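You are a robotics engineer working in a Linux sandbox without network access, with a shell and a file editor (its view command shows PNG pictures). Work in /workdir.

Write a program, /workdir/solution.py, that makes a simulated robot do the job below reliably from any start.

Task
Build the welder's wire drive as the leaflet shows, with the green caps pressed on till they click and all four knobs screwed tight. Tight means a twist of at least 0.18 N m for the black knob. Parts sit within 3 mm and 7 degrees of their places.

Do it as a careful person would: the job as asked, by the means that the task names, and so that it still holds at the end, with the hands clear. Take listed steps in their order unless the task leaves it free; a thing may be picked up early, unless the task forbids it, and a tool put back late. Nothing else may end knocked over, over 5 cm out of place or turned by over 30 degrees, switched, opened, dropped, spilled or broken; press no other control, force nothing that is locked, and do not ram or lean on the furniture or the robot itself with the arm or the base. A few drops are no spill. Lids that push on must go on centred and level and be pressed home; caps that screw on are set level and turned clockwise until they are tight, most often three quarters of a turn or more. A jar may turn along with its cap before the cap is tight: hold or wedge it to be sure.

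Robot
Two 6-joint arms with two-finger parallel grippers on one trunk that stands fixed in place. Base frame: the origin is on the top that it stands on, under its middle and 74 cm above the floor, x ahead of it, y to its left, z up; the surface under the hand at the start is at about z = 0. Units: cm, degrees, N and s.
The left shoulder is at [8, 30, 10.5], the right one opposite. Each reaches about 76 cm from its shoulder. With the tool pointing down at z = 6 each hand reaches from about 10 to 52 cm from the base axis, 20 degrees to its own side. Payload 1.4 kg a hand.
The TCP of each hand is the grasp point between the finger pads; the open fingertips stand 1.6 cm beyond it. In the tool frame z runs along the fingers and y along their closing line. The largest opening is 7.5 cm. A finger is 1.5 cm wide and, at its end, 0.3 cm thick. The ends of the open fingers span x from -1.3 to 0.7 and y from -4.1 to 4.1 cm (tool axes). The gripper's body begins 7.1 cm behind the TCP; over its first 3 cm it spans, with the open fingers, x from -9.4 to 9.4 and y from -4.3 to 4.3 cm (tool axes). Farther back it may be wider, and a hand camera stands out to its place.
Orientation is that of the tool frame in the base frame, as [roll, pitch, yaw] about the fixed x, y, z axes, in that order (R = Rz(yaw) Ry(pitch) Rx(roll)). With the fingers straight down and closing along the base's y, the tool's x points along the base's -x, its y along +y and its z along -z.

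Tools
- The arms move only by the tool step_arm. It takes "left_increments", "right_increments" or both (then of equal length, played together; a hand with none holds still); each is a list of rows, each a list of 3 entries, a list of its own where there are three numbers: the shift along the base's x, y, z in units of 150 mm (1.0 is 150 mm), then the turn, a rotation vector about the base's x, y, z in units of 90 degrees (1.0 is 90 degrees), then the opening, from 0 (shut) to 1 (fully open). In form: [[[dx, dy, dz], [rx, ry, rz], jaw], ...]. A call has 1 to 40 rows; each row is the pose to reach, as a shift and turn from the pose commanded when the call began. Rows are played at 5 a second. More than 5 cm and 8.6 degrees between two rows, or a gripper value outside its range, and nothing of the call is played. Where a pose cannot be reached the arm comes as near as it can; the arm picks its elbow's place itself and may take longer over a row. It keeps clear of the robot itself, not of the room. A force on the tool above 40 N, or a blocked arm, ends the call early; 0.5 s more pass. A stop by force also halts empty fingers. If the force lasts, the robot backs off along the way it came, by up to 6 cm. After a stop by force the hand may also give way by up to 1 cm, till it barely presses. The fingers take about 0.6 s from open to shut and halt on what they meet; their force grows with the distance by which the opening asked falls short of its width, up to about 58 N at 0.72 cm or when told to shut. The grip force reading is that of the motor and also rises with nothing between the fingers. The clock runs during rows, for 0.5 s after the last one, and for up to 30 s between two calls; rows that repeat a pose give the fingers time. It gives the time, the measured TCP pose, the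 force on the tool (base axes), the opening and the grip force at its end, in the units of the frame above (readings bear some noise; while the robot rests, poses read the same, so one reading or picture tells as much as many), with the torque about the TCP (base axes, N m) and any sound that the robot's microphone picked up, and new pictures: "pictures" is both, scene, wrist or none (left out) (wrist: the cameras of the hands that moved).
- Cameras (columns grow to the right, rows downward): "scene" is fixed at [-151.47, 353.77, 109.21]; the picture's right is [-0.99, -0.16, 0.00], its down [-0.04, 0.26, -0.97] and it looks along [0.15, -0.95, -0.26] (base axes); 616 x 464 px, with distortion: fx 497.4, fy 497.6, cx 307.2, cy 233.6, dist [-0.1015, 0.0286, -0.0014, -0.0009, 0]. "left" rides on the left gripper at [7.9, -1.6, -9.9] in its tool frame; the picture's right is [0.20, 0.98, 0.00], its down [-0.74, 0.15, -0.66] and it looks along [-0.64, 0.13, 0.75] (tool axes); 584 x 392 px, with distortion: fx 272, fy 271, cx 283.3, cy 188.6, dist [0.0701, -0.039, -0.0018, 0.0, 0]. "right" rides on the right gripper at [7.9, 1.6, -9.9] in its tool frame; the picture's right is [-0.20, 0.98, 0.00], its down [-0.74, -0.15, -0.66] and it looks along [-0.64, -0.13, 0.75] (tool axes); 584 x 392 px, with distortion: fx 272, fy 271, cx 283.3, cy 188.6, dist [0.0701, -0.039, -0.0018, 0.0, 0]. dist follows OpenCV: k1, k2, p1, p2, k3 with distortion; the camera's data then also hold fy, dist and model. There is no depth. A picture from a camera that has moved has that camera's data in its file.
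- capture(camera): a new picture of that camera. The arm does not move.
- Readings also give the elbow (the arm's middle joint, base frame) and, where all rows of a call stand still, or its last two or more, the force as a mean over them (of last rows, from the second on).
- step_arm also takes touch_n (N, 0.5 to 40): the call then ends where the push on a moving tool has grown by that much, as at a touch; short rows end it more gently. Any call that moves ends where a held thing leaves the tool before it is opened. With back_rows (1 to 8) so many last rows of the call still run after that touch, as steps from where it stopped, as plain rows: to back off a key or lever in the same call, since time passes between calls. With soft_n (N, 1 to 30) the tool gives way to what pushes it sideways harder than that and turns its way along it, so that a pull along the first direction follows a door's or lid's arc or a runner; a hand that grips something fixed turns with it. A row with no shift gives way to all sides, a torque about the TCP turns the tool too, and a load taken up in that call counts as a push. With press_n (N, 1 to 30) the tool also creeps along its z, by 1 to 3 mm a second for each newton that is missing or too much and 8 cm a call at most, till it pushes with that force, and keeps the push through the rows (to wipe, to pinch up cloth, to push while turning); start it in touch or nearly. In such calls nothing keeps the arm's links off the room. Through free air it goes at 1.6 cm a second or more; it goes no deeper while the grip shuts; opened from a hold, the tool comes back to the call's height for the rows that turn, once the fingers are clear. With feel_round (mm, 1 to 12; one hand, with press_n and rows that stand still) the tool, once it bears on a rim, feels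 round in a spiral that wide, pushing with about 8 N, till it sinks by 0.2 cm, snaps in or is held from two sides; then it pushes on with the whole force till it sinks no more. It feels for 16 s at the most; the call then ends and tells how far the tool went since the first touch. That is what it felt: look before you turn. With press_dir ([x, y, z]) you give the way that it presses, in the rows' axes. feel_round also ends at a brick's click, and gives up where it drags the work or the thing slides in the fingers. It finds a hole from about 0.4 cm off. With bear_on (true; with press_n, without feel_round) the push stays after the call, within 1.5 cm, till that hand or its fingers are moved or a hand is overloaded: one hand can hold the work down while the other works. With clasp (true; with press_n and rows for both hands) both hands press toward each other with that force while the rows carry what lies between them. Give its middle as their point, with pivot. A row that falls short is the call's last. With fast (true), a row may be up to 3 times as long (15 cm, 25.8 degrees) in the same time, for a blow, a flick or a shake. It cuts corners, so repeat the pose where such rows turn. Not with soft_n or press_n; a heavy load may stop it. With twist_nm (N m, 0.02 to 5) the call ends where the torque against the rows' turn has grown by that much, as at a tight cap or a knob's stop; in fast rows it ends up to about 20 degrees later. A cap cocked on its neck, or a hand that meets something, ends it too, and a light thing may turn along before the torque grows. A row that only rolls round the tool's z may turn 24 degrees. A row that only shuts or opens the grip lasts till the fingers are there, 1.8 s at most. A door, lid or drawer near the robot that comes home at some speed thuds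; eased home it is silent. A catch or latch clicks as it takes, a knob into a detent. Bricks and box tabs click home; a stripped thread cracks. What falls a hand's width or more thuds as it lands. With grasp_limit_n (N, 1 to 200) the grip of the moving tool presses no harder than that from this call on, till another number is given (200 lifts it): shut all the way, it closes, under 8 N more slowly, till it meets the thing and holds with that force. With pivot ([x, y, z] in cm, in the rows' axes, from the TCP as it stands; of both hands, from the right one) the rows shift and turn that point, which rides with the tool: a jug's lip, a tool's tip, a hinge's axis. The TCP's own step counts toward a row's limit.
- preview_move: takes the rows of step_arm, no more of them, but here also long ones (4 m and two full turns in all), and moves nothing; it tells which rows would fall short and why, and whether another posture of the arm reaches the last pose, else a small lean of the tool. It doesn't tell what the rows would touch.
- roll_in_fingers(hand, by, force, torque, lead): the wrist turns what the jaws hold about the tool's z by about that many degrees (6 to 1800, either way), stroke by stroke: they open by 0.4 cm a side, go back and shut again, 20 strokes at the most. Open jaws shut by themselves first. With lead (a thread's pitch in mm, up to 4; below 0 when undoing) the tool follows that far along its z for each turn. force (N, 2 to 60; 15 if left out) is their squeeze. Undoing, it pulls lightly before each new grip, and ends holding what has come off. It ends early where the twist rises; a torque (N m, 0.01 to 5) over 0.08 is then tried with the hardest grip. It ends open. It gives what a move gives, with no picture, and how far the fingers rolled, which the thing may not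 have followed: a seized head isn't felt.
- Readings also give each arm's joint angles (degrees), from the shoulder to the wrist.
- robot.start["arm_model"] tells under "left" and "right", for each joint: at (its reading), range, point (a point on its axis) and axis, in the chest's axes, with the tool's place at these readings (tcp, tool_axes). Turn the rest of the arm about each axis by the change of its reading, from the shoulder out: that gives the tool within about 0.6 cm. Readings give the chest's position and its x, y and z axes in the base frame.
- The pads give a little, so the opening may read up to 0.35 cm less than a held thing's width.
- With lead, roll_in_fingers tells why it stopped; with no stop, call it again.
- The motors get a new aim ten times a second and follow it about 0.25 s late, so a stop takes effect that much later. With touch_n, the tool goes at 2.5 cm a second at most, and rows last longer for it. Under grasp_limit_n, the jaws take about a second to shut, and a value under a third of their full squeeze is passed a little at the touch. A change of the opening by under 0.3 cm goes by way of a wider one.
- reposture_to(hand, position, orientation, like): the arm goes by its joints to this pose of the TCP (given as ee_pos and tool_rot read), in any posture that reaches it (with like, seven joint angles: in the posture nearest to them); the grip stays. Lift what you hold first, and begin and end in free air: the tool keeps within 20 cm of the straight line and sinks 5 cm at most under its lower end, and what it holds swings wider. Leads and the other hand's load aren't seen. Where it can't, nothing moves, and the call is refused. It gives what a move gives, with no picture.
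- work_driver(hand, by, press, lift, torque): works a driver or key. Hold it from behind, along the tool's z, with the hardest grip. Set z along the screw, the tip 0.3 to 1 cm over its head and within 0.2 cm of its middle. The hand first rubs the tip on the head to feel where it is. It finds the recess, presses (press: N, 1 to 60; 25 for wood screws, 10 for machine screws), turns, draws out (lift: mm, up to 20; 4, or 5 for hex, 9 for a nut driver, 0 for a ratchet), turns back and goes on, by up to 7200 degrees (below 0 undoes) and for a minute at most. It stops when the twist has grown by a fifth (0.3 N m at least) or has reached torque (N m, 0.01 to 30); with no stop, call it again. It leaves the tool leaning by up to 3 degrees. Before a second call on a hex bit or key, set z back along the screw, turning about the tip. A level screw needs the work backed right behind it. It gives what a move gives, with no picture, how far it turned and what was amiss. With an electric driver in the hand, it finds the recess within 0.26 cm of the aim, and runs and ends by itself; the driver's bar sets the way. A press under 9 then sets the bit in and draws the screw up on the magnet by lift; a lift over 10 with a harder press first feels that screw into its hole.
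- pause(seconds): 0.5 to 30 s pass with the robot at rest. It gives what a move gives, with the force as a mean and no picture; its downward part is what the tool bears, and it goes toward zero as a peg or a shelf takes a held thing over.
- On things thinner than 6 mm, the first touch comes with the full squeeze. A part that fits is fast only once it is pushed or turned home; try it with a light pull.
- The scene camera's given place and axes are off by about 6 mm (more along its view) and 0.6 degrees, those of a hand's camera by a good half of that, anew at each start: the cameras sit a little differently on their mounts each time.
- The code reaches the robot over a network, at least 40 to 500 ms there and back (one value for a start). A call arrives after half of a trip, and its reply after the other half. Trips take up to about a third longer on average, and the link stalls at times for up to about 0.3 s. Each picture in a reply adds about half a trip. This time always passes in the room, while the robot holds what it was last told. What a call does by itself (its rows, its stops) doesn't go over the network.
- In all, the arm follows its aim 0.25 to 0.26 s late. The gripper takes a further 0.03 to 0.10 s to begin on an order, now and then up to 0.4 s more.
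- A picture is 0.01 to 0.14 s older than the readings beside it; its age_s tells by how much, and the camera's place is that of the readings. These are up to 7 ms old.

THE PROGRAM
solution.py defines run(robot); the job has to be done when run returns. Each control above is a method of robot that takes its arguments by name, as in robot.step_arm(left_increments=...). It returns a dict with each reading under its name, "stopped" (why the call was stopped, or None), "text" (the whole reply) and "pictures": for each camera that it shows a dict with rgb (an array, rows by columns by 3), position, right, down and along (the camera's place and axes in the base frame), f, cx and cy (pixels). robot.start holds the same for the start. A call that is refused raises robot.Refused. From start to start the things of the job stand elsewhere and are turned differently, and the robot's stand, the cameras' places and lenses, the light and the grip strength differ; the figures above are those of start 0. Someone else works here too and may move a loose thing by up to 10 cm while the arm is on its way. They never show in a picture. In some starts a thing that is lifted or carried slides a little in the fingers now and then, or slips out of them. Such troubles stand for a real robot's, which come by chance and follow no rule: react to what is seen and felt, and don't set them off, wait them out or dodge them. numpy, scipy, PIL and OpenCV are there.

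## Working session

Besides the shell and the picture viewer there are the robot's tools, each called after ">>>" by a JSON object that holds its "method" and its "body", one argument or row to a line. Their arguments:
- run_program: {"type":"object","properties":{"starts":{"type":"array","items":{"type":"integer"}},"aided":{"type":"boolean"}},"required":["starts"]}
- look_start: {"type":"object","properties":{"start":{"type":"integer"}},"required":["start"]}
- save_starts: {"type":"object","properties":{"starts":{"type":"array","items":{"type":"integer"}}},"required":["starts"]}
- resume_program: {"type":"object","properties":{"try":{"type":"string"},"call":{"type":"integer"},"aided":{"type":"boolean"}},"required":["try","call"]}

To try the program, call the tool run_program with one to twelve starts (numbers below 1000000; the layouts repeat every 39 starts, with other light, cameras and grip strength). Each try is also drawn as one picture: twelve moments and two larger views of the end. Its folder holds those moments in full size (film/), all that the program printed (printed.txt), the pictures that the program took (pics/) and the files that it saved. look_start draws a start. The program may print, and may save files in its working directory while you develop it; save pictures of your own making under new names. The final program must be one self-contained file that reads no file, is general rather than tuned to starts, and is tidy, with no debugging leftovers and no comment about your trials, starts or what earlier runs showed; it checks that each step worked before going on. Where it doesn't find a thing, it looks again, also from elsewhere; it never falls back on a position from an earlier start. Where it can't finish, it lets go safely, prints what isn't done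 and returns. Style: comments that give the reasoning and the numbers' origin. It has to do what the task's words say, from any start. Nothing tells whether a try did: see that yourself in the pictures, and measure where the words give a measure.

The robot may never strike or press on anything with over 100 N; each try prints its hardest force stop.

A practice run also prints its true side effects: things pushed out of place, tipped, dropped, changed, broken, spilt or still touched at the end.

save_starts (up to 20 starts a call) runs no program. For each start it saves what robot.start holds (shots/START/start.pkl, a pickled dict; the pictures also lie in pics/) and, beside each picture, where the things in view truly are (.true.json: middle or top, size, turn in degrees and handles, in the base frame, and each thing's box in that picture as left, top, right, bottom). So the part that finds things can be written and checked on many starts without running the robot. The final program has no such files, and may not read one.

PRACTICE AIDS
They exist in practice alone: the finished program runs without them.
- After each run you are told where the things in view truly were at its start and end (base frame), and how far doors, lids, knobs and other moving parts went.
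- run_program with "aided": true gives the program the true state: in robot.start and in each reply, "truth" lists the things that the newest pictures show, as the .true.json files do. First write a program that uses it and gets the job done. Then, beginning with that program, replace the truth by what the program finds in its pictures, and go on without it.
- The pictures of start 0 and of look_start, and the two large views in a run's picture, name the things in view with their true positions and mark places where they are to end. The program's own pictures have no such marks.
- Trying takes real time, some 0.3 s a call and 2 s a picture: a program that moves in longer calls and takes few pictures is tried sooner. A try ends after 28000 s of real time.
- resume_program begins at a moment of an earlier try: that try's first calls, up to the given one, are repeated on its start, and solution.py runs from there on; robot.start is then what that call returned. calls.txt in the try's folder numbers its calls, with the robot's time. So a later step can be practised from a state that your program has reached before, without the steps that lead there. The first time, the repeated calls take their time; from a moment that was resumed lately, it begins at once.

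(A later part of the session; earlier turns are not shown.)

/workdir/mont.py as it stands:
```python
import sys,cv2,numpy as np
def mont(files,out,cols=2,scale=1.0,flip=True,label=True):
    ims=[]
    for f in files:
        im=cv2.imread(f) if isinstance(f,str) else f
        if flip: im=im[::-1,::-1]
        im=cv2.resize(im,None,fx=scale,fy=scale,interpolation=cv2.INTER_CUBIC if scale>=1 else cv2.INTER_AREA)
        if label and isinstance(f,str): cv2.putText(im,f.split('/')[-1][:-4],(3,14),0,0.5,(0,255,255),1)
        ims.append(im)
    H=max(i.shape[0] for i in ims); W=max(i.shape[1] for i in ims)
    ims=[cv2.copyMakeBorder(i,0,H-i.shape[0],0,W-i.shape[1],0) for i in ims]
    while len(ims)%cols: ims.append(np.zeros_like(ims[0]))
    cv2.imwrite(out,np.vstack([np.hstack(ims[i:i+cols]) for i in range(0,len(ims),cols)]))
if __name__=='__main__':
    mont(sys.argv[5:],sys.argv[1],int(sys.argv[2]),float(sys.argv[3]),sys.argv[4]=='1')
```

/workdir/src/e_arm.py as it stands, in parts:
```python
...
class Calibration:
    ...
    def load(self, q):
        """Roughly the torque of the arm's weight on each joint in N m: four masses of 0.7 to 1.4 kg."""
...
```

```bash
cd /workdir && cat src/f_find.py src/h_ways.py src/i_grasps.py
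```

```text
# ----------------------------------------------------------------------------
# Finding things in a picture: first by colour and silhouette, then exactly by their edges.
# ----------------------------------------------------------------------------
# The colours of each family of look-alikes, with its kinds.
FAMILIES = (((BLUE,), ("arm",)), ((RED,), ("tensioner",)), ((GREEN,), ("cap",)),
            ((YELLOW, ORANGE, BRASS), ("yellow", "orange", "pinion")), ((GREY,), ("gear", "steel", "roller", "knob")))
FAMILY = {kind: family for family in FAMILIES for kind in family[1]}
COLOURED = {"arm": 2, "tensioner": 1}  # these have bare metal or black after so many solids


class Part:
    """A part at the pose T, last measured from `distance` away."""

    def __init__(self, kind, T, distance=0.0, score=1.0):
        self.kind, self.T, self.distance, self.score = kind, T, distance, score
        self.failures = 0

    @property
    def shape(self):
        return SHAPES[self.kind]

    @property
    def middle(self):
        return apply(self.T, self.shape.middle)

    @property
    def on_body(self):
        return self.middle[2] > PLATE_HEIGHT - 1

    @property
    def rest(self):
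        return int(np.argmax(rests(self.kind)[:, 2, :3] @ self.T[2, :3]))


def find_body(view, fingers):
    """Search a picture for the plate, a grey oblong with bare table round it, and fit the body there."""
    step = 0.5
    plane = grid(*(np.arange(-50, 50, step) + at for at in view.eye[:2]), [PLATE_HEIGHT])[:, :, 0]
    colours = view.sample(view.colours(grown(view.silhouette(*fingers[:2]), 5)), plane, HIDDEN)
    grey, other = colours == GREY, (colours != GREY) & (colours != HIDDEN)
    evidence = (0.3 * grey - other).astype(np.float32)
    offsets, guesses = grid(*[np.arange(-34, 35) * step] * 2, [0])[:, :, 0], []
    for turn in range(-90, 90, 6):
        outside = (abs(offsets @ rot(Z, turn)) - BODY.solids[0].max(0))[..., :2].max(2)
        template = np.where(outside < 0, 1, -1.0 * (outside < 3)).astype(np.float32)
        _, score, _, (column, row) = cv2.minMaxLoc(cv2.matchTemplate(evidence, template, cv2.TM_CCORR))
        guesses.append((score, turn, plane[row + 34, column + 34]))
    score, turn, middle = max(guesses, key=lambda guess: guess[0])
    if score < 560:  # a whole plate scores 1400; the corner of a larger grey thing gets a third of that
        return Match(None)
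    # The arm's errors mostly misjudge the distance. The oblong fits either way round; the posts do not.
    spread = np.c_[spread_of(0.4, 3), np.r_[0.05 * (middle - view.eye), 0, 0, 0]]
    matches = [view.fit(BODY, pose(rot(Z, turn + half), middle), spread, [fingers]) for half in (0, 180)]
    return view.fit(BODY, max(matches, key=lambda match: match.support).T, spread / 2, [fingers])


def family_mask(colours, family):
    """The pixels of a family's colours, with bores, inserts and highlights filled in."""
    mask = np.isin(colours, family[0])
    if BRASS in family[0]:
        mask |= (colours == WOOD) & (patches(colours == WOOD)[1] < 900)  # pale brass has the colour of wood
    return grown(opened(mask | (patches(~mask)[1] < 900), 1), 1) & (colours != HIDDEN)


def thick_points(mask):
    """The middles of a mask's blobs with their half thickness in pixels, the thickest first."""
    depth = cv2.distanceTransform(np.pad(mask, 1).astype(np.uint8), cv2.DIST_L2, 5)[1:-1, 1:-1]
    rows, columns = np.nonzero((depth >= cv2.dilate(depth, disc(6))) & (depth > 2.5))
    points = []
    for n in np.argsort(-depth[rows, columns]):
        pixel = np.array([columns[n], rows[n]], float)
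        if all(norm(pixel - other) > 1.5 * half for other, half in points):
            points.append((pixel, depth[rows[n], columns[n]]))
    return points


class Blob:
    """A blob with its surroundings at 8 pixels a cm, to lay silhouettes on."""

    HALF = 64  # pixels; enough for the longest part

    def __init__(self, view, colours, own, pixel, reach, point):
        numbers, _ = patches(own & painted(view.size, [pixel + circle(reach, 0)[:, :2]]))
        members = np.argwhere(numbers == numbers[int(pixel[1]), int(pixel[0])])
        self.pixel, self.size = members.mean(0)[::-1], len(members) ** 0.5
        self.view, self.zoom = view, 8 / view.scale(point)
        layers = np.dstack([own, own | (colours == GREY), colours != HIDDEN]).astype(np.float32)
        warp = np.c_[self.zoom * np.eye(2), self.HALF - self.zoom * self.pixel]
        self.layers = cv2.warpAffine(layers, warp, (2 * self.HALF + 1,) * 2)

    def masks(self, kind, T):
        """The coloured area and the whole silhouette of a part, in a square round the blob's centroid."""
        view, shape = self.view, SHAPES[kind]
        pixels = np.clip((view.project(apply(T, shape.corners)) - self.pixel) * self.zoom, -self.HALF, self.HALF)
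        half = int(abs(pixels).max()) + 6
        polygons = np.split(pixels + half, np.cumsum([len(solid) for solid in shape.solids[:-1]]))
        count, size = COLOURED.get(kind, len(polygons)), (2 * half + 1,) * 2
        coloured, plain = painted(size, polygons[:count]), painted(size, polygons[count:])
        # The plain solids hide the coloured ones if they are on the camera's side.
        in_front = T[:3, 0] @ (view.eye - T[:3, 3]) > 0 and (coloured & ~plain).any()
        return coloured & ~plain if in_front else coloured, coloured | plain

    def overlap(self, kind, T):
        """Overlap over union of a part laid on the blob's centroid, and the pixel that its middle then has."""
        coloured, whole = self.masks(kind, T)
        offset = len(whole) // 2 - np.argwhere(coloured).mean(0)[::-1]
        own, solid, shown = cv2.getRectSubPix(self.layers, whole.shape, tuple(self.HALF + offset)).transpose(2, 0, 1)
        rim = grown(whole, 5) & ~whole
        union = whole.sum() + 2 * own[rim].sum() + 0.7 * (1 - shown[rim]).sum()
        return np.where(coloured, own, solid)[whole].sum() / union, self.pixel + offset / self.zoom

    def odds(self, part, match):
        """The log odds that the blob is this fitted part. The weights are a logistic fit to labelled pictures."""
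        coloured, whole = self.masks(part.kind, part.T)
        own, solid, shown = cv2.getRectSubPix(self.layers, whole.shape, (self.HALF, self.HALF)).transpose(2, 0, 1)
        near = grown(whole, 1)
        filled, spilt = np.where(coloured, own, solid)[whole].mean(), own[grown(whole, 5) & ~near].mean()
        brass = brassiness(self.view, part.T) if part.kind == "knob" else 0
        return (16 * (filled - spilt) - 2 * shown[near & ~whole].mean() + match.support * (18.6 + min(match.length / self.size, 14))
                + 3.1 * brass + 2 * part.T[2, 2] - 22.4)


def lightness(view, colours):
    """The brightness of each pixel against that of the mat. Wood is a quarter brighter; black things stay under 0.8."""
    levels = (view.rgb[..., 1] / np.where(colours == WOOD, 1.25, 1))[colours <= WOOD]
    return view.rgb.mean(2) / np.median(levels if len(levels) else view.rgb)


def likely_kinds(view, light, kinds, pixel, half):
    """Narrow a family down by the tint within `half` pixels of a blob's middle."""
    inner = painted(view.size, [pixel + circle(0.85 * half, 0)[:, :2]])
    (red, blue), light = np.median(view.ratios[inner], 0), np.median(light[inner])
    if "orange" in kinds:
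        return ["orange"] if red > -0.47 * blue else ["yellow", "pinion"]
    if "knob" in kinds:
        return ["gear"] * int(light > 0.9) + ["steel"] * int(light > 0.55) + ["knob", "roller"] * int(light < 0.95)
    return kinds


def brassiness(view, T):
    """From 1 if a knob at that pose shows its brass thread, which a black roller lacks, to -1 if it should but does not."""
    facing = T[:3, 2] @ unit(view.eye - T[:3, 3])
    ring, around = (view.sample(view.ratios @ [1, -1], apply(T, circle(radius, 1.8 * (facing > 0))), 0) for radius in (0.47, 0.85))
    return np.clip((np.median(ring) - np.median(around)) / 0.15 - 1, -min(4 * facing ** 2, 1), 1)


# ----------------------------------------------------------------------------
# Planning: ways through free air, and places to look from.
# ----------------------------------------------------------------------------
PARK = np.array([0, -29, 84, 50, 90, 0.0])  # joint angles with the hand high up and drawn in


@functools.lru_cache(maxsize=None)
def trunk_balls(other):
    """The feet of the arms and of the mast between them, that mast, and the other arm, which is parked whenever this one works."""
    feet = np.vstack([box((2.5, 5), side * other.model.base[1] + np.array([-5.2, 0, 5.2]), [0]) for side in (1, -1)] + [0 * Z])
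    mast = box([-1.5], [0], np.arange(3, 60, 4))
    points, radii = other.balls(PARK, 7, as_read=True)
    return np.vstack([feet, mast, points[radii > 1]]), np.r_[[4.8] * len(feet), [3.7] * len(mast), radii[radii > 1] + 1.5]


def own_room(bench, arm, postures, width):
    """The clearance from the rest of the robot, which it guards by its readings. The sizes are fitted to its refusals."""
    points, radii = arm.balls(postures, width, as_read=True)
    trunk, sizes = trunk_balls(bench.arms[arm is bench.arms[0]])
    rest = np.hstack([points[:, :4], np.broadcast_to(trunk, (len(points), *trunk.shape))])
    moving = np.r_[ELBOW + 2:HAND, HAND:len(radii) - COARSE:3, -COARSE:0]  # a third of the fine finger balls will do
    apart = np.array([cdist(one[moving], other) for one, other in zip(points, rest)])
    return (apart - radii[moving, None] - np.r_[radii[:4], sizes]).min((1, 2))


def free_room(bench, arm, postures, width):
    """The least clearance of the arm, and of what it holds, in each posture."""
    points, radii = arm.bulk(postures, round(width))
    if arm.held:
        load = apply(arm.calibration.forward(postures) @ inv(arm.hold), arm.held.shape.corners[::5])
        points, radii = np.hstack([points, load]), np.r_[radii, np.zeros(load.shape[1])]
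    room = np.minimum(bench.clearance(points, reach=8), bench.floor.above_ground(points)) - radii
    return np.minimum(room.min(1), own_room(bench, arm, postures, round(width)) + 1)


def plan_way(bench, arm, end, width, room=2.5):
    """The corners of a short way to a posture that keeps `room` from everything, except near its ends.

    The wrist cannot keep the fingers upright high above the table, so the way rises at the shoulder.
    """
    start, rise = arm.aim, -np.eye(6)[1]
    ways = [[start + a * rise, end + b * rise, end] for a, b in sorted(itertools.product((0, 7, 15, 26), repeat=2), key=sum)]
    for a, b, drawn_in in itertools.product((7, 18), (7, 18), ((10, 65, 80), (-15, 60, 65))):
        ways.append([start + a * rise, *(np.r_[q[0], drawn_in, 90, q[5] / 2] for q in (start, end)), end + b * rise, end])
    shortfalls = []
    for way in ways:
        postures = np.vstack([np.linspace(a, b, int(abs((b - a) / [3, 3, 3, 6, 6, 12]).max()) + 2)
                              for a, b in zip([start] + way, way)])
        clear, tips = free_room(bench, arm, postures, width), arm.model.forward(postures)[:, :3, 3]
        wanted = np.min([clear[n] - 0.4 + 0.25 * np.linalg.norm(tips - tips[n], axis=1) for n in (0, -1)], 0)
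        shortfalls.append((np.minimum(wanted, room) - clear).max() + 99 * (arm.model.margin(np.array(way[1:])).min() < 0))
        if shortfalls[-1] <= 0:
            return way
    if min(shortfalls) > 0.6 * room and end is not PARK:
        raise Trouble(f"no free way for the {arm.name} arm")
    return ways[np.argmin(shortfalls)]


def viewpoints(bench, arm, points, weights, distances, chance, room=3.0):
    """Random free postures that look at these points, with how well each sees each point (0 for not at all)."""
    count = 1500
    aims = points[chance.choice(len(points), count, p=weights / weights.sum())]
    leans = np.c_[heading(aims - arm.base), -chance.uniform(-10, 55, count), chance.normal(0, 12, count)]
    tools = np.tile(np.eye(4), (count, 1, 1))
    tools[:, :3, :3] = (Rotation.from_euler("ZYX", leans, degrees=True).as_matrix() @ DOWN
                        @ Rotation.from_rotvec(np.outer(chance.uniform(-115, 115, count), Z), degrees=True).as_matrix())
    # The aim goes into that half of the picture which the fingers leave free.
    ahead = apply(arm.mount, np.outer(chance.uniform(*distances, count), unit((0, -0.22, 1))))
    tools[:, :3, 3] = aims - apply(tools, ahead[:, None])[:, 0]
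    postures = arm.calibration.inverse(tools)
    steep = unit(apply(tools, arm.mount[:3, 3]) - aims)[:, 2] > 0.55
    chosen = np.flatnonzero((arm.model.margin(postures) > 4) & steep)[:120]
    if len(chosen):
        chosen = chosen[free_room(bench, arm, postures[chosen], arm.opening) > room][:50]
    fingers = gripper(round(arm.opening), arm.mirror), np.eye(4)
    free = ~grown(np.pad(arm.view.seen_from(arm.mount).silhouette(*fingers)[1:-1, 1:-1], 1, constant_values=True), 14)
    result = []
    for n in chosen:
        view = arm.view.seen_from(tools[n] @ arm.mount)
        shown = view.sample(free, points, False) & view.shows(points, [(BULK, bench.body, 0)])
        result.append((postures[n], shown * np.minimum(distances[0] * 1.3 / np.linalg.norm(points - view.eye, axis=1), 1) ** 3))
    return result


# ----------------------------------------------------------------------------
# Planning: how to hold a part, and by way of which places on the table it gets to its seat.
# ----------------------------------------------------------------------------
HOVER = 4.5  # the hand waits this far behind a grasp, where its camera sees the whole part
HOP = 2.0  # the cost of picking a part up once more; all other costs are weighed against this


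def backed(tool, distance):
    return shifted(tool, -distance * tool[..., :3, 2])


class Holds:
    """All holds in which only the pads touch a kind of part. Each is the tool's pose in the part's frame."""

    def __init__(self, kind):
        found = []
        for point, line, width, (x, depth), risk in PINCHES[kind]:
            balls = np.vstack([hand_balls(width + extra) for extra in (0.3, 1.5)])
            for y, pitch in itertools.product([line, -line][:1 + (len(likenesses(kind)) == 1)], np.arange(0, 360, 7.5)):
                z = rot(y, pitch) @ -Z
                hold = pose(np.c_[np.cross(y, z), y, z], point) @ pose(None, (-x, 0, depth - TIP))
                if (SHAPES[kind].distance(apply(hold, balls[:, :3])) > balls[:, 3]).all():
                    found.append((hold, width, risk, balls))
        self.poses, self.widths, self.risks, balls = map(np.array, zip(*found))
        self.grasps = likenesses(kind)[:, None] @ self.poses
        ups = (rests(kind)[:, None, None] @ self.grasps)[..., 2, :]
        heights = np.einsum("rlhi,hbi->rlhb", ups[..., :3], balls[..., :3]) + ups[..., 3:]
        self.above_table = (heights > 1.3 * balls[..., 3]).all(-1)
        # A part let go with a tilt of up to 15 degrees falls into its rest, so one hold can stand in for its neighbours.
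        y, z = self.poses[:, :3, 1], self.poses[:, :3, 2]
        tilts = np.degrees(np.arccos(np.clip(z @ z.T, -1, 1)))
        self.swaps = np.where((y @ y.T > 0.99) & (self.risks == self.risks[:, None]) & (tilts < 16), (tilts / 9) ** 2, np.inf)


holds = functools.lru_cache(maxsize=None)(Holds)


def strain(arm, tools, lift, fussy=False):
    """The cost of tool poses for their lean, their reach and the nearness of joint limits, on the way there too."""
    ways = tools, shifted(tools, lift * Z), backed(tools, HOVER * (not fussy))
    margin = np.min([arm.model.margin(arm.calibration.inverse(way, rough=True)) for way in ways], 0)
    lean = np.degrees(np.arccos(np.clip(-tools[..., 2, 2], -1, 1))) / 47  # a little beyond this the camera grazes the table
    far = np.maximum(np.linalg.norm(tools[..., :2, 3] - arm.base[:2], axis=-1) - 35, 0) / 25
    return np.where(margin > 3, 4 / np.maximum(margin, 3) + lean ** 8 + (lean ** 2 + far ** 2) * (1 + 5 * fussy), np.inf)


def crowding(bench, arm, tools, opening, part):
    """The cost of tool poses for the nearness of other things, and of poses that went wrong. Coarser balls want more room."""
    postures = arm.calibration.inverse(tools)
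    points, radii = arm.bulk(postures, round(opening, 1))
    slack = ((bench.clearance(points, part, reach=7) - radii) / np.minimum(0.2 + 0.55 * radii, 1.1)).min(1)
    slack = np.minimum(slack, own_room(bench, arm, postures, round(opening)) + 0.5)
    sunk = np.maximum((1.3 * radii - bench.floor.above_ground(points, margin=0.5)) * (1 + radii), 0).max(1)
    shy = sum(5 * np.exp(-np.sum(((tools - tool) * [1.6, 1.6, 1.6, 0.3]) ** 2, (1, 2))) for tool in bench.mishaps)
    return np.where((slack > 0.2) & (sunk < 0.9), np.maximum(1.5 / np.maximum(slack, 0.2) - 0.5, 0) + 7 * sunk + shy, np.inf)


def stance(bench, arm, part, T, hold, width, lift, fussy=False):
    """The cost, tool pose and opening of the best way to have a part at the pose T in this hold."""
    tools = T @ likenesses(part.kind) @ hold
    costs, options = strain(arm, tools, lift, fussy), [(np.inf, None, None)]
    tools, costs = tools[costs < np.inf], costs[costs < np.inf]
    for extra, risk in ([(0.6, 0)] if fussy else [(1.5, 0), (0.8, 1.2)]) if len(tools) else []:
        total = costs + risk + crowding(bench, arm, tools, width + extra, part)
        options.append((total.min(), tools[total.argmin()], width + extra))
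    return min(options, key=lambda option: option[0])


def stroke(bench, arms, knob, opening):
    """The arm that can turn a knob farthest in one go, and its tool poses, clockwise. Far out, a slight lean helps."""
    # With the tips 3.1 cm above the plate, the pads cover the knob's lobes all its way down.
    pinch, options = apply(bench.body, apply(inv(bench.body), knob.middle) * [1, 1, 0] + 3.5 * Z), []
    for arm, lean in itertools.product(arms, (0, 2, 4, 6)):
        tools = pose(rot(unit(np.cross(pinch - arm.base, Z)), lean), pinch) @ spins(-8, -360) @ pose(DOWN, (TIP - 0.4) * Z)
        free = arm.model.margin(arm.calibration.inverse(tools)) > 3
        if free.any():
            free &= crowding(bench, arm, tools, opening - 0.4, knob) < np.inf
            order = np.roll(np.arange(len(free)), -np.argmin(free))
            longest = max(np.split(order, np.flatnonzero(~free[order])), key=len)[1:]
            options.append((len(longest) * (1 - lean / 9), arm, tools[longest]))
    merit, arm, tools = max(options, key=lambda option: option[0], default=(0, None, None))
    if merit < 2.5:
        raise Trouble("no hand can turn the knob")
    return arm, tools


def places(bench, arms, part):
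    """Poses in which a part could be set down on free, even ground near each arm and between them, with their rests."""
    floor, radius = bench.floor, part.shape.radius
    even = (abs(floor.board) > radius + 1.5) & (depth_in(floor.unknown) < -radius - 2) & (CELLS[..., 0] > 6)
    cells = (CELLS + BOARD_HEIGHT * (floor.board > 0)[..., None] * Z)[::5, ::5][even[::5, ::5]]
    room = np.min([bench.clearance(cells + z * Z, part, reach=10) for z in (1, 6)], 0)
    awkward = [np.maximum(abs(np.linalg.norm(cells - arm.base, axis=1) - 30) - 5, 0) / 3 for arm in arms]
    spots = []
    for drawback in awkward + [sum(awkward)]:
        merit = np.minimum(room, 9) - drawback - 99 * (room < radius + 2)
        for _ in range(3 if len(cells) else 0):
            spots.append(np.argmax(merit))
            merit[np.linalg.norm(cells - cells[spots[-1]], axis=1) < 9] -= 20
    found = [(pose(None, cells[spot]) @ spin @ rest, n) for spot in set(spots) for n, rest in enumerate(rests(part.kind))
             for spin in spins(360 if part.kind in ROUND and abs(rest[2, 2]) > 0.9 else 45)]
    return [np.array(column) for column in zip(*found)] if found else (np.zeros((0, 4, 4)), np.zeros(0, int))


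def least_strain(arms, kind, poses, allowed, lift, fussy=False):
    """The strain of the best likeness, for each pose of a part, each arm and each hold."""
    grasps = holds(kind).grasps
    at, like, hold = np.nonzero(allowed & (np.einsum("pi,lhi->plh", poses[:, 2, :3], grasps[..., :3, 2]) < -0.48))
    costs = np.full((len(poses), len(arms), grasps.shape[1]), np.inf)
    for n, arm in enumerate(arms):
        np.minimum.at(costs[:, n], (at, hold), strain(arm, poses[at] @ grasps[like, hold], lift, fussy))
    return costs


class Route:
    """The cheapest way of a part to its seat. Stops on the table pass it to the other hand or set it upright.

    The first hop is made by `arm`, which opens to `opening` and takes the part in `hold`, where it is `width` wide.
    It lets go at the pose `drop`, where the part then has the pose `stop`. Both are None for the seat.
    """

    def __init__(self, bench, arms, part, seat, lift):
        self.bench, self.arms, self.part, self.lift, self.stances = bench, arms, part, lift, {}
        # The measured height is less sure than that the part lies on the table or on a board.
        bottom = apply(part.T, part.shape.corners)[:, 2].min()
        level = bottom if bottom > 1.6 else BOARD_HEIGHT * (bottom > BOARD_HEIGHT / 2)
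        self.poses = np.array([seat, shifted(part.T, (level - bottom) * Z)])
        self.costs = np.vstack([least_strain(arms, part.kind, self.poses[:1], True, lift, fussy=True),
                                least_strain(arms, part.kind, self.poses[1:], True, 1)])
        self.cost = self.solve()
        if self.cost >= self.costs[0].min() + self.costs[1].min() + 2 * HOP + 0.5:
            poses, numbers = places(bench, arms, part)
            self.poses = np.vstack([self.poses, poses])
            self.costs = np.vstack([self.costs, least_strain(arms, part.kind, poses, holds(part.kind).above_table[numbers], 3)])
            self.cost = self.solve()

    def solve(self):
        """Find the best way by strain alone, add the crowding along it, which is slow to reckon, and repeat until it stays best."""
        held = holds(self.part.kind)
        for _ in range(400):
            value = np.full(len(self.poses), np.inf)
            seating = self.costs[0] + 3 * held.risks
            for _ in range(5):
                arriving = self.costs + value[:, None, None]
                arriving[1] = np.inf
                stopping = arriving.min(0)[:, None] + held.swaps
                leaving = self.costs + np.minimum(seating, stopping.min(2)) + held.risks + HOP
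                value[1:] = leaving[1:].min((1, 2))
            if value[1] == np.inf:
                break
            way, node = [], 1
            while node and len(way) < 10:
                arm, hold = np.unravel_index(leaving[node].argmin(), leaving[node].shape)
                swap = stopping[arm, hold].argmin()
                direct = seating[arm, hold] <= stopping[arm, hold, swap]
                way += [(node, arm, hold), (0, arm, hold) if direct else (arriving[:, arm, swap].argmin(), arm, swap)]
                node = way[-1][0]
            if all(key in self.stances for key in way):
                (_, arm, hold), (node, _, _) = way[:2]
                self.arm, self.width = self.arms[arm], held.widths[hold]
                _, tool, self.opening = self.stances[way[0]]
                self.hold = inv(self.poses[1]) @ tool
                self.stop, self.drop = (self.poses[node], self.stances[way[1]][1]) if node else (None, None)
                return value[1]
            for key in set(way) - set(self.stances):
                node, arm, hold = key
                self.stances[key] = stance(self.bench, self.arms[arm], self.part, self.poses[node], held.poses[hold],
                                           held.widths[hold], (self.lift, 1, 3)[min(node, 2)], fussy=node == 0)
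                self.costs[key] = self.stances[key][0]
        return np.inf
```

```bash
cd /workdir && cat src/j_job.py src/k_seats.py src/x_dev.py src/x_full.py src/x_rub.py mk.sh ed.py dev.py
```

```text
# ----------------------------------------------------------------------------
# The robot at the bench: getting its bearings and searching.
# ----------------------------------------------------------------------------
KIT = {"pinion": 1, "gear": 2, "arm": 2, "tensioner": 2, "yellow": 2, "orange": 1, "steel": 2, "roller": 2, "cap": 2, "knob": 4}


class Scout:
    def __init__(self, robot):
        self.link = Link(robot)
        self.bench = Bench([Arm(self.link, name) for name in ("right", "left")])
        self.arms = []  # those that are calibrated
        self.chance = np.random.default_rng(0)

    def travel(self, arm, posture, opening=None):
        """Go to a posture through free air, with the other arm out of the way."""
        for other in self.bench.arms:
            if other is not arm and abs(other.aim - PARK).max() > 5:
                other.follow(plan_way(self.bench, other, PARK, other.width))
        room = 2.5 if arm in self.arms else 4.0
        if not arm.follow(plan_way(self.bench, arm, posture, max(arm.width, opening or 0), room), opening):
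            raise Trouble(f"the {arm.name} arm was stopped on its way: {self.link.reply['stopped']}")

    def locate_body(self):
        """Swing each hand over the table in front of the robot until the body shows."""
        arms = self.bench.arms
        for arm in arms:
            arm.follow([arm.aim - 20 * np.eye(6)[1], PARK], 3.5)
            arm.find_mount(arm.picture())
        for lean, swings in (15, (0, 30, 55)), (30, (42, 15, -15)), (15, (70, 42, 15, -15)):
            for arm in arms:
                for inward in swings:
                    turn = rot(Z, inward * arm.mirror)
                    T = pose(turn @ rot(Y, -lean) @ DOWN, arm.base + turn @ (20, 0, 17 + lean / 5))
                    self.travel(arm, arm.model.inverse(T), 7.5)
                    view = arm.look()
                    match = find_body(view, arm.fingers(view))
                    if match.support > 0.42:
                        middle = view.at_height(view.project(match.T[:3, 3]), PLATE_HEIGHT)
                        self.bench.body = pose(rot(Z, heading(match.T[:3, 0])), middle)
                        self.learn(arm, view, match)
                        return arm
        raise Trouble("the drive's body is nowhere to be seen")

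    def learn(self, arm, view, match):
        """The body stands still, so where it seems to be tells where the camera truly is."""
        body = self.bench.body
        view.camera = body @ inv(match.T) @ view.camera
        arm.calibration.learn(arm.joints, view.camera @ inv(arm.mount), apply(body, BODY.middle), match.information)

    def calibrate(self, arm):
        """Look at the body in postures as unlike as can be. An arm that cannot get near enough stays unused."""
        bench, sightings = self.bench, arm.calibration.sightings
        points = apply(bench.body, BODY.points[BODY.points[:, 2] > -0.2][::12]) + 0.3 * Z
        arm.opening, tried = 7.5, [PARK, arm.aim]
        for _ in range(10):
            bench.digest()
            options = viewpoints(bench, arm, points, np.ones(len(points)), (20, 42), self.chance, 3 if len(sightings) > 2 else 6)
            if not options or len(sightings) >= 6:
                break
            tried.append(max(options, key=lambda option: option[1].mean() ** 0.5 * np.mean(option[1] > 0) ** 2 * min(
                norm((option[0] - q) * [1, 1, 1, 1, 1, 0.3]) for q in tried))[0])
            try:
                self.travel(arm, tried[-1])
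            except Trouble:
                continue
            view = arm.look()
            fingers = arm.fingers(view)
            match = view.fit(BODY, bench.body, spread_of(0.5, 2, bench.body[:3, 3] - view.eye), [fingers])
            if match.support < 0.42 or not sightings:
                match = find_body(view, fingers)
            if match.support > 0.38 and np.less(gap(match.T, bench.body), (15, 20)).all():
                self.learn(arm, view, match)
                if len(sightings) > 3:
                    bench.notice(arm, view)
        if len(sightings) > 3:
            self.arms.append(arm)

    def look_at(self, points, weights, distances):
        """Take the picture that shows most of these points."""
        options = []
        for arm in self.arms:
            arm.opening = 0.5  # nearly shut fingers hide the least
            for posture, quality in viewpoints(self.bench, arm, points, weights, distances, self.chance):
                options.append((quality @ weights / (1 + abs(posture - arm.aim).max() / 400), arm, posture))
        for _, arm, posture in sorted(options, key=lambda option: -option[0])[:3]:
            try:
                self.travel(arm, posture, 0.5)
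            except Trouble:
                continue
            self.bench.notice(arm, arm.look())
            return

    def search(self, kind=None, distances=(26, 42)):
        """Take a picture of where an unknown part, or one of that kind, most likely is."""
        bench, floor = self.bench, self.bench.floor
        reach = np.min([np.linalg.norm(CELLS - arm.base, axis=2) for arm in self.arms], 0)
        beside = np.linalg.norm(CELLS - bench.body[:3, 3], axis=2)
        # A small patch that looks covered is likely a part which has so far shown badly. So is a look-alike seen from afar.
        odd = floor.unknown & (patches(floor.unknown)[1] * CELL ** 2 < 40)
        for part in bench.loose:
            if kind in FAMILY[part.kind][1] and (part.distance > 22 or part.kind == kind):
                odd |= cells_round(part.middle + circle(1.5, 0))
        open_ground = floor.unknown * np.exp(-np.maximum(floor.blocked, 0) / 12) + (floor.hunch + 0.02) * (floor.blocked < 2)
        interest = (np.where(odd, 6 / (1 + floor.looked / 2) ** 3, open_ground / (1 + floor.looked) ** 3)
                    * (reach < 72) * (CELLS[..., 0] > 0) / (1 + (beside / 50) ** 12))
        interest = (interest * ~cells_round(apply(bench.body, HOUSING.solids[0])))[::3, ::3]
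        wanted = interest > 0.01 * interest.max()
        self.look_at(CELLS[::3, ::3][wanted] + Z, interest[wanted], distances)

    def missing(self):
        have = [part.kind for part in self.bench.loose + self.bench.built]
        return [kind for kind, count in KIT.items() if have.count(kind) < count]

    def get_bearings(self):
        first = self.locate_body()
        for arm in sorted(self.bench.arms, key=lambda arm: arm is not first):
            if norm(arm.base - self.bench.body[:3, 3]) < 62 or arm is first:  # from farther off it could not see the body well
                self.calibrate(arm)
        if not self.arms:
            raise Trouble("no hand sees the drive's body well enough")
        for _ in range(18):
            if not self.missing():
                break
            self.search()


# ----------------------------------------------------------------------------
# The leaflet: each part's seat on the body, in the order of its steps.
# ----------------------------------------------------------------------------
class Seat:
    """Where a part belongs: its pose on the body, or on the part of the seat `on`.

    `entry` is how far above that pose the part first meets its post or frame.
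    """

    def __init__(self, kind, at, entry, turn=0.0, on=None):
        self.kind, self.T, self.entry, self.on = kind, pose(rot(Z, turn), at), entry, on
        self.part, self.done, self.fastenings = None, False, 0

    def pose(self, body):
        return (self.on.part.T if self.on else body) @ self.T


def leaflet():
    sides = [(side, np.array([1, side, 1])) for side in (1, -1)]
    # The stops leave an arm 2 degrees of play each way. Set back a little, it leaves room for its roller.
    arms = [Seat("arm", PIVOT_POST * flip, POST_TOP, (ARM_HEADING + 1) * side) for side, flip in sides]
    pin, pin_top = 5.5 * X, SHAPES["arm"].corners[:, 2].max()
    return [Seat("pinion", PINION_POST, PINION_POST_TOP),
            *(Seat("gear", DRIVE_POST * flip, POST_TOP) for _, flip in sides),
            *arms,
            *(Seat("tensioner", TENSIONER_FRAME * flip, 0.46) for _, flip in sides),
            *(Seat("yellow", OUTER_FRAME * flip, 0.72, -90 * side) for side, flip in sides),
            Seat("orange", MIDDLE_FRAME, 0.72, 90),
            *(Seat("steel", DRIVE_POST * flip + 1.2 * Z, POST_TOP - 1.2) for _, flip in sides),
            *(Seat("roller", pin + 1.2 * Z, pin_top - 1.2, on=arm) for arm in arms),
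            *(Seat("cap", pin + 2.5 * Z, pin_top - 2.5, on=arm) for arm in arms),
            *(Seat("knob", post * flip + THREAD_START * Z, POST_TOP - THREAD_START) for post in (DRIVE_POST, PIVOT_POST) for _, flip in sides)]


import pickle, time, os, traceback
NAME={'white drive gear':'gear','brass pinion':'pinion','grooved steel roller':'steel','black pressure roller':'roller','green axle cap':'cap','black knob':'knob','blue pressure arm':'arm','red tensioner':'tensioner','yellow wire guide':'yellow','orange middle guide':'orange'}
np.set_printoptions(precision=2,suppress=True,linewidth=200)
cv2.setNumThreads(1)
class Spy:
    """records calls, pictures and truth"""
    def __init__(s,robot):
        s.r=robot; s.start=robot.start; s.Refused=robot.Refused; s.f=open('rec.pkl','wb'); s.txt=open('log.txt','w',buffering=1); s.n=0; s.last=robot.start; s.truth=robot.start.get('truth'); s.npic=0
        pickle.dump(('start',{},robot.start),s.f)
    def __getattr__(s,name):
        def call(**kw):
            o=getattr(s.r,name)(**kw); s.n+=1; s.truth=o.get('truth') or s.truth
            for t in o.get('truth') or []:
                if t['name']=='wire drive body': s.by=t['centre'][1]
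            if name!='capture': s.last=o
            else: s.npic+=1
            c=dict(o); c['pictures']={h:{**p,'rgb':cv2.imencode('.png',p['rgb'],[cv2.IMWRITE_PNG_COMPRESSION,1])[1]} for h,p in (o.get('pictures') or {}).items()}
            pickle.dump((name,kw,c),s.f); s.f.flush()
            extra=[l for l in o['text'].split('\n') if not l.startswith(('left_','right_','head pan','time','chest','left joints','right joints','stops so far','stopped in row'))]
            if name!='capture' and (extra or o['stopped']): log('   >>',o['stopped'],'|',' | '.join(extra))
            return o
        return call
    def pace(s):
        s.t0=s.__dict__.get('t0',time.time())
        if s.last['time']-s.r.start['time']>LIMIT or open('log.txt').read().count('TROUBLE')>TROUBLES: raise RuntimeError('dev limit')
    def note(s,tag,data): pickle.dump(('note',tag,data),s.f)
def log(*a): print(f"{SPY.n} {SPY.last['time']:.0f}s c{time.process_time():.0f}",*a,file=SPY.txt)
def spy(robot):
    global SPY
    SPY=Spy(robot); old=Bench.notice
    def notice(self,arm,view,*a,**k):
        r=old(self,arm,view,*a,**k)
        SPY.note('notice',dict(n=SPY.n,h=arm.name,camera=view.camera,mount=arm.mount,w=arm.width,body=self.body,stands=[x.calibration.stand for x in self.arms],loose=[(p.kind,p.T,p.distance,p.score) for p in self.loose],built=[(p.kind,p.T) for p in self.built]))
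        return r
    Bench.notice=notice
    return SPY
def save_map(bench,name='map.png'):
    f=bench.floor; im=np.zeros((*f.bare.shape,3),'uint8'); im[f.bare]=(70,110,70); im[f.board>0]=(80,140,180); im[f.blocked>0]=(90,90,90); im[f.tall>0]=(60,60,140); im[f.beyond>0]=(30,30,60)
    for sh,T in bench.things(): im[cells_round(apply(T,sh.corners))]=(255,255,255)
    cv2.imwrite(name,im[70:][::-1,::-1])
def true_error(s,part):
    """true minus believed middle in body frame"""
    tr=SPY.truth or []
    c=[t for t in tr if NAME.get(t['name'])==part.kind]
    if not c or 'by' not in SPY.__dict__: return ''
    m=apply(pose(None,(31.75,SPY.by,6.2))@inv(s.bench.body),part.middle); t=min(c,key=lambda t:norm(t['centre']-m))
    return f"TRUE {t['centre']-m} tilt {t['tilt']} yaw {t['yaw']}" if norm(t['centre']-m)<4 else ''
def save_state(s):
    b=s.bench; parts=b.loose+b.built; SPY.pace()
    d=dict(body=b.body,floor=b.floor.__dict__,parts=[p.__dict__ for p in parts],nloose=len(b.loose),seats=[(parts.index(x.part) if x.part else None,x.done,x.T) for x in s.seats],used=[a.name for a in s.arms],by=SPY.__dict__.get('by'),mishaps=b.mishaps,n=SPY.n,clicks=s.link.clicks,
           arms=[dict(mount=a.mount,state=a.calibration.state,sightings=a.calibration.sightings,aim=a.aim,opening=a.opening) for a in b.arms],start={k:v for k,v in SPY.first.items()})
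    d['start']['pictures']={h:d['start']['pictures'][h] for h in ('left','right')}
    import gzip; pickle.dump(d,gzip.open(f"state_{SPY.last['time']:.1f}.pkl",'wb',1)); log('STATE',SPY.last['time'])
def restore(s,d):
    b=s.bench; b.body=d['body']; b.floor.__dict__.update(d['floor']); parts=[Part('gear',None) for p in d['parts']]; b.mishaps=d['mishaps']; s.link.clicks=d.get('clicks',0)
    for p,x in zip(parts,d['parts']): p.__dict__.update(x)
    b.loose,b.built=parts[:d['nloose']],parts[d['nloose']:]
    for x,(n,done,T) in zip(s.seats,d['seats']): x.part,x.done,x.T=None if n is None else parts[n],done,T
    for a,x in zip(b.arms,d['arms']): a.mount,a.aim,a.opening=x['mount'],x['aim'],x['opening']; a.calibration.sightings=x['sightings']; a.calibration.adopt(x['state'])
    s.arms=[a for n in d['used'] for a in b.arms if a.name==n]
def make(robot,cls):
    """a new job, or one restored from the saved state that fits the resumed moment"""
    import glob,gzip
    r=spy(robot); SPY.first=robot.start
    if robot.start['time']<1: return cls(r)
    now=robot.start; F=glob.glob(f"../*_{os.getcwd().split('_')[-1]}/state_*.pkl"); d=pickle.load(gzip.open(min(F,key=lambda f:(round(abs(float(f.split('_')[-1][:-4])+.05-now['time']),1),-os.path.getmtime(f))))); r.start=SPY.first=d['start']; s=cls(r); s.link.reply=now; SPY.note('first',d['start'])
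    if d['by'] is not None: SPY.by=d['by']
    restore(s,d); return s
LIMIT,TROUBLES=2300,12
def run(robot):
    s=make(robot,Job)
    try: s.build(); print('ALL DONE')
    except Exception as e: log(traceback.format_exc()); print('EXC',e)
    save_map(s.bench); log('END',sum(x.done for x in s.seats)); s.withdraw()
LIMIT,TROUBLES=1300,8
class Test(Job):
    def lower(self,arm,tool,seat):
        k=seat.kind
        for i in range(dict(knob=1,cap=1,arm=1,tensioner=2,yellow=2).get(k,3)):
            if i: arm.slide(shifted(tool,0*Z),touching=True); arm.reach(shifted(tool,(seat.entry+.6)*Z),.3)
            d=rot(Z,self.chance.uniform(0,360))@X*self.chance.uniform(.12,.28)*(1+(k in('yellow','tensioner'))*.8); n=SPY.n
            ok=Job.lower(self,arm,shifted(tool,d),seat); log('TRIAL',k,d,ok,SPY.n-n,f'{arm.tool[2,3]-tool[2,3]:.2f}')
            if k in('knob','steel'): self.stays_down(arm)
            if not ok: self.sight(arm,seat)
    def tighten(self,seat): seat.done=True
def run(robot):
    s=make(robot,Test); S=s.seats; s.seats=[S[i] for i in (0,1,3,5,7,10,12,14,16,17,18,19)]
    try: s.build(); print('ALL DONE')
    except Exception as e: log(traceback.format_exc()); print('EXC',e)
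    log('END',sum(x.done for x in s.seats)); s.withdraw()
#!/bin/sh
cd /workdir; (printf "import os\nos.environ['OMP_NUM_THREADS']=os.environ['OPENBLAS_NUM_THREADS']='1'\n"; cat src/[a-w]_*.py src/x_dev.py "$@") > solution.py
def sub(f,a,b):
    f='/workdir/src/'+f; s=open(f).read(); assert s.count(a)==1,(f,a,s.count(a)); open(f,'w').write(s.replace(a,b))
def cut(f,a,b,new):
    f='/workdir/src/'+f; s=open(f).read(); assert s.count(a)==1,(f,a,s.count(a)); i=s.index(a); j=s.index(b,i+1) if b else len(s); open(f,'w').write(s[:i]+new+s[j:])
import os
os.environ['OMP_NUM_THREADS']=os.environ['OPENBLAS_NUM_THREADS']='1'
import glob,pickle,time,sys
for _f in sorted(glob.glob('/workdir/src/[a-w]_*.py')): exec(compile(open(_f).read(),_f,'exec'))
from mont import mont
np.set_printoptions(precision=2,suppress=True,linewidth=170)
def campose(p): return pose(Rotation.from_matrix(np.array([p['right'],p['down'],p['along']]).T).as_matrix(),p['position'])
def load(n): return pickle.load(open(f'/workdir/runs/{n}/log.pkl','rb'))
def draw(view,rgb,items,scale=2,box=None,gamma=1.0):
    im=(255*(rgb[:,:,::-1]/255.)**gamma).astype('uint8')
    x0,y0,x1,y1=[int(v) for v in box] if box is not None else (0,0,584,392)
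    im=np.pad(im,((300,300),(300,300),(0,0)))[y0+300:y1+300,x0+300:x1+300]
    im=cv2.resize(im,None,fx=scale,fy=scale,interpolation=cv2.INTER_CUBIC)
    for shape,T,bl,col in items:
        for p in view.outline(shape,T,bl)[1]:
            cv2.circle(im,tuple(np.round(((p-[x0,y0]+.5)*scale-.5)*4).astype(int).tolist()),3 if scale>1.5 else 1,col,-1,cv2.LINE_AA,2)
    return np.ascontiguousarray(im[::-1,::-1])
def tune(make,P,free,obs,iters=6,prior=0.15,verbose=True):
    """obs: groups sharing one pose error: dict(views=[(view,T0,arg,blockers)], about, spread, state)"""
    from scipy.spatial import cKDTree
    P0=dict(P); n=len(free)
    for it in range(iters):
        cache={}
        def shapes(arg):
            if arg not in cache:
                S=make(P,arg); D=[]
                key=lambda S:np.hstack([S.points,0.3*S.sides.sum(0)])
                for k in free:
                    S2=make({**P,k:P[k]+0.002},arg); d,i=cKDTree(key(S2)).query(key(S)); dd=S2.points[i]-S.points
                    t=unit(S.strokes); dd-=t*np.sum(dd*t,1,keepdims=True); dd[np.linalg.norm(dd,axis=1)>0.01]=0; D.append(dd/0.002)
                cache[arg]=S,np.array(D).reshape(n,-1,3) if n else np.zeros((0,len(S.points),3)),cKDTree(S.points)
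            return cache[arg]
        H=np.eye(n)/prior**2; g=np.array([(P0[k]-P[k]) for k in free])/prior**2; back=[]; sup=[]
        blur=max(0.7,o_blur*0.7**it)
        for o in obs:
            m=o['spread'].shape[1]; A=np.zeros((n+m,n+m)); b=np.zeros(n+m); A[n:,n:]=np.eye(m); b[n:]=-o['state']; ch=o['spread']@o['state']
            for v,T0,arg,bl in o['views']:
                S,D,tree=shapes(arg); T=moved(T0,ch,o['about']); pts,px,nr,ln=v.outline(S,T,bl)
                if len(pts)<5: continue
                idx=tree.query(apply(inv(T),pts))[1]
                push=np.stack([np.sum((v.project(pts+.01*a)-px)*nr,1)*100 for a in (X,Y,Z)],1)
                J=np.hstack([np.einsum('kni,ni->nk',D[:,idx],push@T[:3,:3]),np.hstack([push,np.radians(np.cross(pts-o['about']-ch[:3],push))])@o['spread']])
                off,st=v.crossings(px,nr,3*blur+1); sh=st*np.exp(-.5*np.minimum((off/blur)**2,60)); sup.append(sh.max(1)@ln/ln.sum())
                sh*=(ln/5/(0.15+sh.sum(1)))[:,None]/blur**2
                A+=(J.T*sh.sum(1))@J; b+=(sh*off).sum(1)@J
            K=np.linalg.inv(A[n:,n:]); H+=A[:n,:n]-A[:n,n:]@K@A[n:,:n]; g+=b[:n]-A[:n,n:]@K@b[n:]; back.append((K,A[n:,:n],b[n:]))
        d=np.linalg.solve(H,g)
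        for k,x in zip(free,d): P[k]+=x
        for o,(K,B,b) in zip(obs,back): o['state']=o['state']+K@(b-B@d)
    if verbose: print('support',np.mean(sup).round(3),' '.join(f'{k}={P[k]:.3f}({s:.2f})' for k,s in zip(free,np.sqrt(np.diag(np.linalg.inv(H))))))
    return P
o_blur=1.5
MIR={'left':-1,'right':1}
def mount_of(shots,h):
    R=[]
    for s in [s for s in shots if s['h']==h][:6]:
        v=View(s['pic'],inv(s['T'])@campose(s['pic'])); G=gripper(round(s['w'],2),MIR[h]); M=v.fit(G,np.eye(4),spread_of(.3,.2,G.middle-v.eye)); R.append((M.support,inv(M.T)@v.camera))
    return max(R,key=lambda r:r[0])[1],R
def fing(s,v,mount,g=.08): return (gripper(round(s['w'],1),MIR[s['h']]),v.camera@inv(mount),g)
NAME={'white drive gear':'gear','brass pinion':'pinion','grooved steel roller':'steel','black pressure roller':'roller','green axle cap':'cap','black knob':'knob','blue pressure arm':'arm','red tensioner':'tensioner','yellow wire guide':'yellow','orange middle guide':'orange'}
def rec(run):
    f=open(f'/workdir/runs/{run}/rec.pkl','rb'); calls=[]; notes=[]
    while True:
        try: r=pickle.load(f)
        except Exception: break
        (notes if r[0]=='note' else calls).append(r)
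    return calls,notes
def pic_of(call):
    p=dict(next(iter(call[2]['pictures'].values())))
    if p['rgb'].ndim<3: p['rgb']=cv2.imdecode(p['rgb'],1)
    return p
class Fake:
    def __init__(s,start): s.start=start
def true_body(calls):
    return pose(None,(31.75,[t['centre'][1] for c in calls for t in c[2].get('truth') or [] if t['name']=='wire drive body'][0],6.2))
def runs(*pats): return [os.path.basename(p) for pat in pats for p in sorted(glob.glob(f'/workdir/runs/{pat}'),key=lambda p:(p.split('start')[0],int(p.split('start')[1])))]
def crop(v,pic,point,cm,items=(),size=200,text=None):
    c=v.project(point); R=max(int(cm*v.scale(point)),8); c=np.clip(np.round(c),R-290,np.array([584,392])+290-R)
    im=cv2.resize(draw(v,pic['rgb'],items,size/2/R,(*(c-R),*(c+R)),.75),(size,size))
    if text:
        for i,t in enumerate(text.split('\n')): cv2.putText(im,t,(2,12+13*i),0,.42,(0,0,0),3); cv2.putText(im,t,(2,12+13*i),0,.42,(0,255,255),1)
    return im
def job_at(run,n,calls=None):
    """the job as saved last before call n, with that call's readings"""
    import gzip
    calls=calls or rec(run)[0]; t=[c[2]['time'] for c in calls[:n+1] if c[0]!='capture'][-1]
    F=sorted(glob.glob(f'/workdir/runs/{run}/state_*.pkl'),key=lambda f:float(f.split('_')[-1][:-4])); F=[f for f in F if float(f.split('_')[-1][:-4])<=t+.05] or F[:1]
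    d=pickle.load(gzip.open(F[-1])); s=Job(Fake(d['start'])); src=open('/workdir/src/x_dev.py').read(); exec(src[src.index('def restore'):src.index('def make')],globals()); restore(s,d)
    s.link.reply=[c[2] for c in calls[:n+1] if c[0]!='capture'][-1]; return s
def log(*a): pass
```

```bash
cd /workdir && ls shots | head -50 | tr '\n' ' '; ls shots/24 shots/24/pics; python3 - <<'E'
import cv2,json,numpy as np,glob
from mont import mont
ims=[]
for s in (0,24,13,2,23,7):
    f=glob.glob(f'shots/{s}/pics/*scene*.png')[0]
    im=cv2.imread(f); t=json.load(open(f.replace('.png','.true.json')))
    t=t if isinstance(t,list) else t.get('things',t)
    L=[x for x in t if 'leaf' in x['name']]
    print(s,L)
    j=json.load(open(f.replace('.png','.json'))); print(j['position'])
E
```

```text
0 1 10 11 12 13 14 15 16 17 18 19 2 20 21 22 23 24 25 26 27 28 29 3 30 31 32 33 34 35 36 37 38 39 4 5 6 7 8 9 shots/24:
pics
start.pkl

shots/24/pics:
000_left.json
000_left.png
000_left.true.json
000_right.json
000_right.png
000_right.true.json
000_scene.json
000_scene.png
000_scene.true.json
0 [{'name': 'leaflet', 'centre': [62.9, 9.6, 13.3], 'size': [42.0, 19.3, 26.5], 'yaw': -91.0, 'tilt': 0, 'foot_top_z': [0.0, 26.5], 'box': [81, 205, 131, 249]}]
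[-151.47, 353.77, 109.21]
24 [{'name': 'leaflet', 'centre': [60.6, -15.0, 13.3], 'size': [42.0, 19.3, 26.5], 'yaw': -90.0, 'tilt': 0, 'foot_top_z': [0.0, 26.5], 'box': [70, 215, 119, 256]}]
[-119.87, 282.68, 90.59]
13 []
[-8.28, 0.92, 62.78]
2 [{'name': 'leaflet', 'centre': [62.5, -35.0, 13.3], 'size': [42.0, 19.3, 26.5], 'yaw': -90.0, 'tilt': 0, 'foot_top_z': [0.0, 26.5], 'box': [116, 157, 173, 205]}]
[-234.23, 262.88, 136.84]
23 [{'name': 'leaflet', 'centre': [61.6, -43.1, 13.3], 'size': [42.0, 19.3, 26.5], 'yaw': -89.0, 'tilt': 0, 'foot_top_z': [0.0, 26.5], 'box': [115, 226, 157, 259]}]
[-118.86, 183.15, 64.28]
7 []
[-231.32, 182.95, 119.07]
```

```bash
cd /workdir && rm -f pics/m.png; python3 - <<'E'
import cv2,json,numpy as np,glob
ims=[]
for s in range(40):
    f=glob.glob(f'shots/{s}/pics/*scene*.png')[0]
    im=cv2.imread(f); t=json.load(open(f.replace('.png','.true.json')))
    t=t if isinstance(t,list) else t.get('things',t)
    L=[x for x in t if 'leaf' in x['name']]
    j=json.load(open(f.replace('.png','.json')))
    if L:
        b=L[0]['box']; c=((b[0]+b[2])//2,(b[1]+b[3])//2); R=int(max(b[2]-b[0],b[3]-b[1])*.7)
        print(s,L[0]['centre'],L[0]['yaw'],j['position'],R)
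        p=np.pad(im,((200,200),(200,200),(0,0)))[c[1]+200-R:c[1]+200+R,c[0]+200-R:c[0]+200+R]
        ims.append((R,cv2.resize(p,(300,300),interpolation=cv2.INTER_CUBIC)))
ims=[i for r,i in sorted(ims,key=lambda x:-x[0])[:8]]
cv2.imwrite('pics/m.png',np.vstack([np.hstack(ims[:4]),np.hstack(ims[4:8])]))
E
```

```text
0 [62.9, 9.6, 13.3] -91.0 [-151.47, 353.77, 109.21] 35
2 [62.5, -35.0, 13.3] -90.0 [-234.23, 262.88, 136.84] 39
9 [61.8, -16.0, 13.3] -87.0 [-202.62, 313.22, 87.8] 37
10 [62.5, -15.0, 13.3] -90.0 [-179.85, 138.86, 151.54] 46
11 [62.5, -35.0, 13.3] -90.0 [-225.78, 211.52, 121.12] 42
12 [62.5, -35.0, 13.3] -90.0 [-199.41, 208.75, 157.83] 42
14 [62.0, -14.3, 13.3] -93.0 [-180.59, 141.51, 148.9] 49
15 [62.5, -15.0, 13.3] -90.0 [-180.08, 130.33, 159.61] 42
18 [62.5, -35.0, 13.3] -90.0 [-198.72, 223.84, 129.88] 39
20 [62.5, -35.0, 13.3] -90.0 [-157.47, 150.44, 130.15] 37
21 [62.5, 5.0, 13.3] -90.0 [-219.88, 190.51, 139.55] 51
23 [61.6, -43.1, 13.3] -89.0 [-118.86, 183.15, 64.28] 29
24 [60.6, -15.0, 13.3] -90.0 [-119.87, 282.68, 90.59] 34
25 [62.7, 6.9, 13.3] -92.0 [-172.88, 336.61, 115.05] 37
27 [62.5, 5.0, 13.3] -90.0 [-198.94, 197.35, 54.95] 39
34 [62.9, -13.0, 13.3] -90.0 [-219.67, 246.14, 91.68] 42
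37 [61.9, -11.4, 13.3] -90.0 [-162.06, 273.82, 99.55] 30
38 [62.5, -15.0, 13.3] -90.0 [-118.21, 282.51, 87.05] 34
39 [62.9, 9.6, 13.3] -91.0 [-106.5, 305.69, 117.52] 34
```

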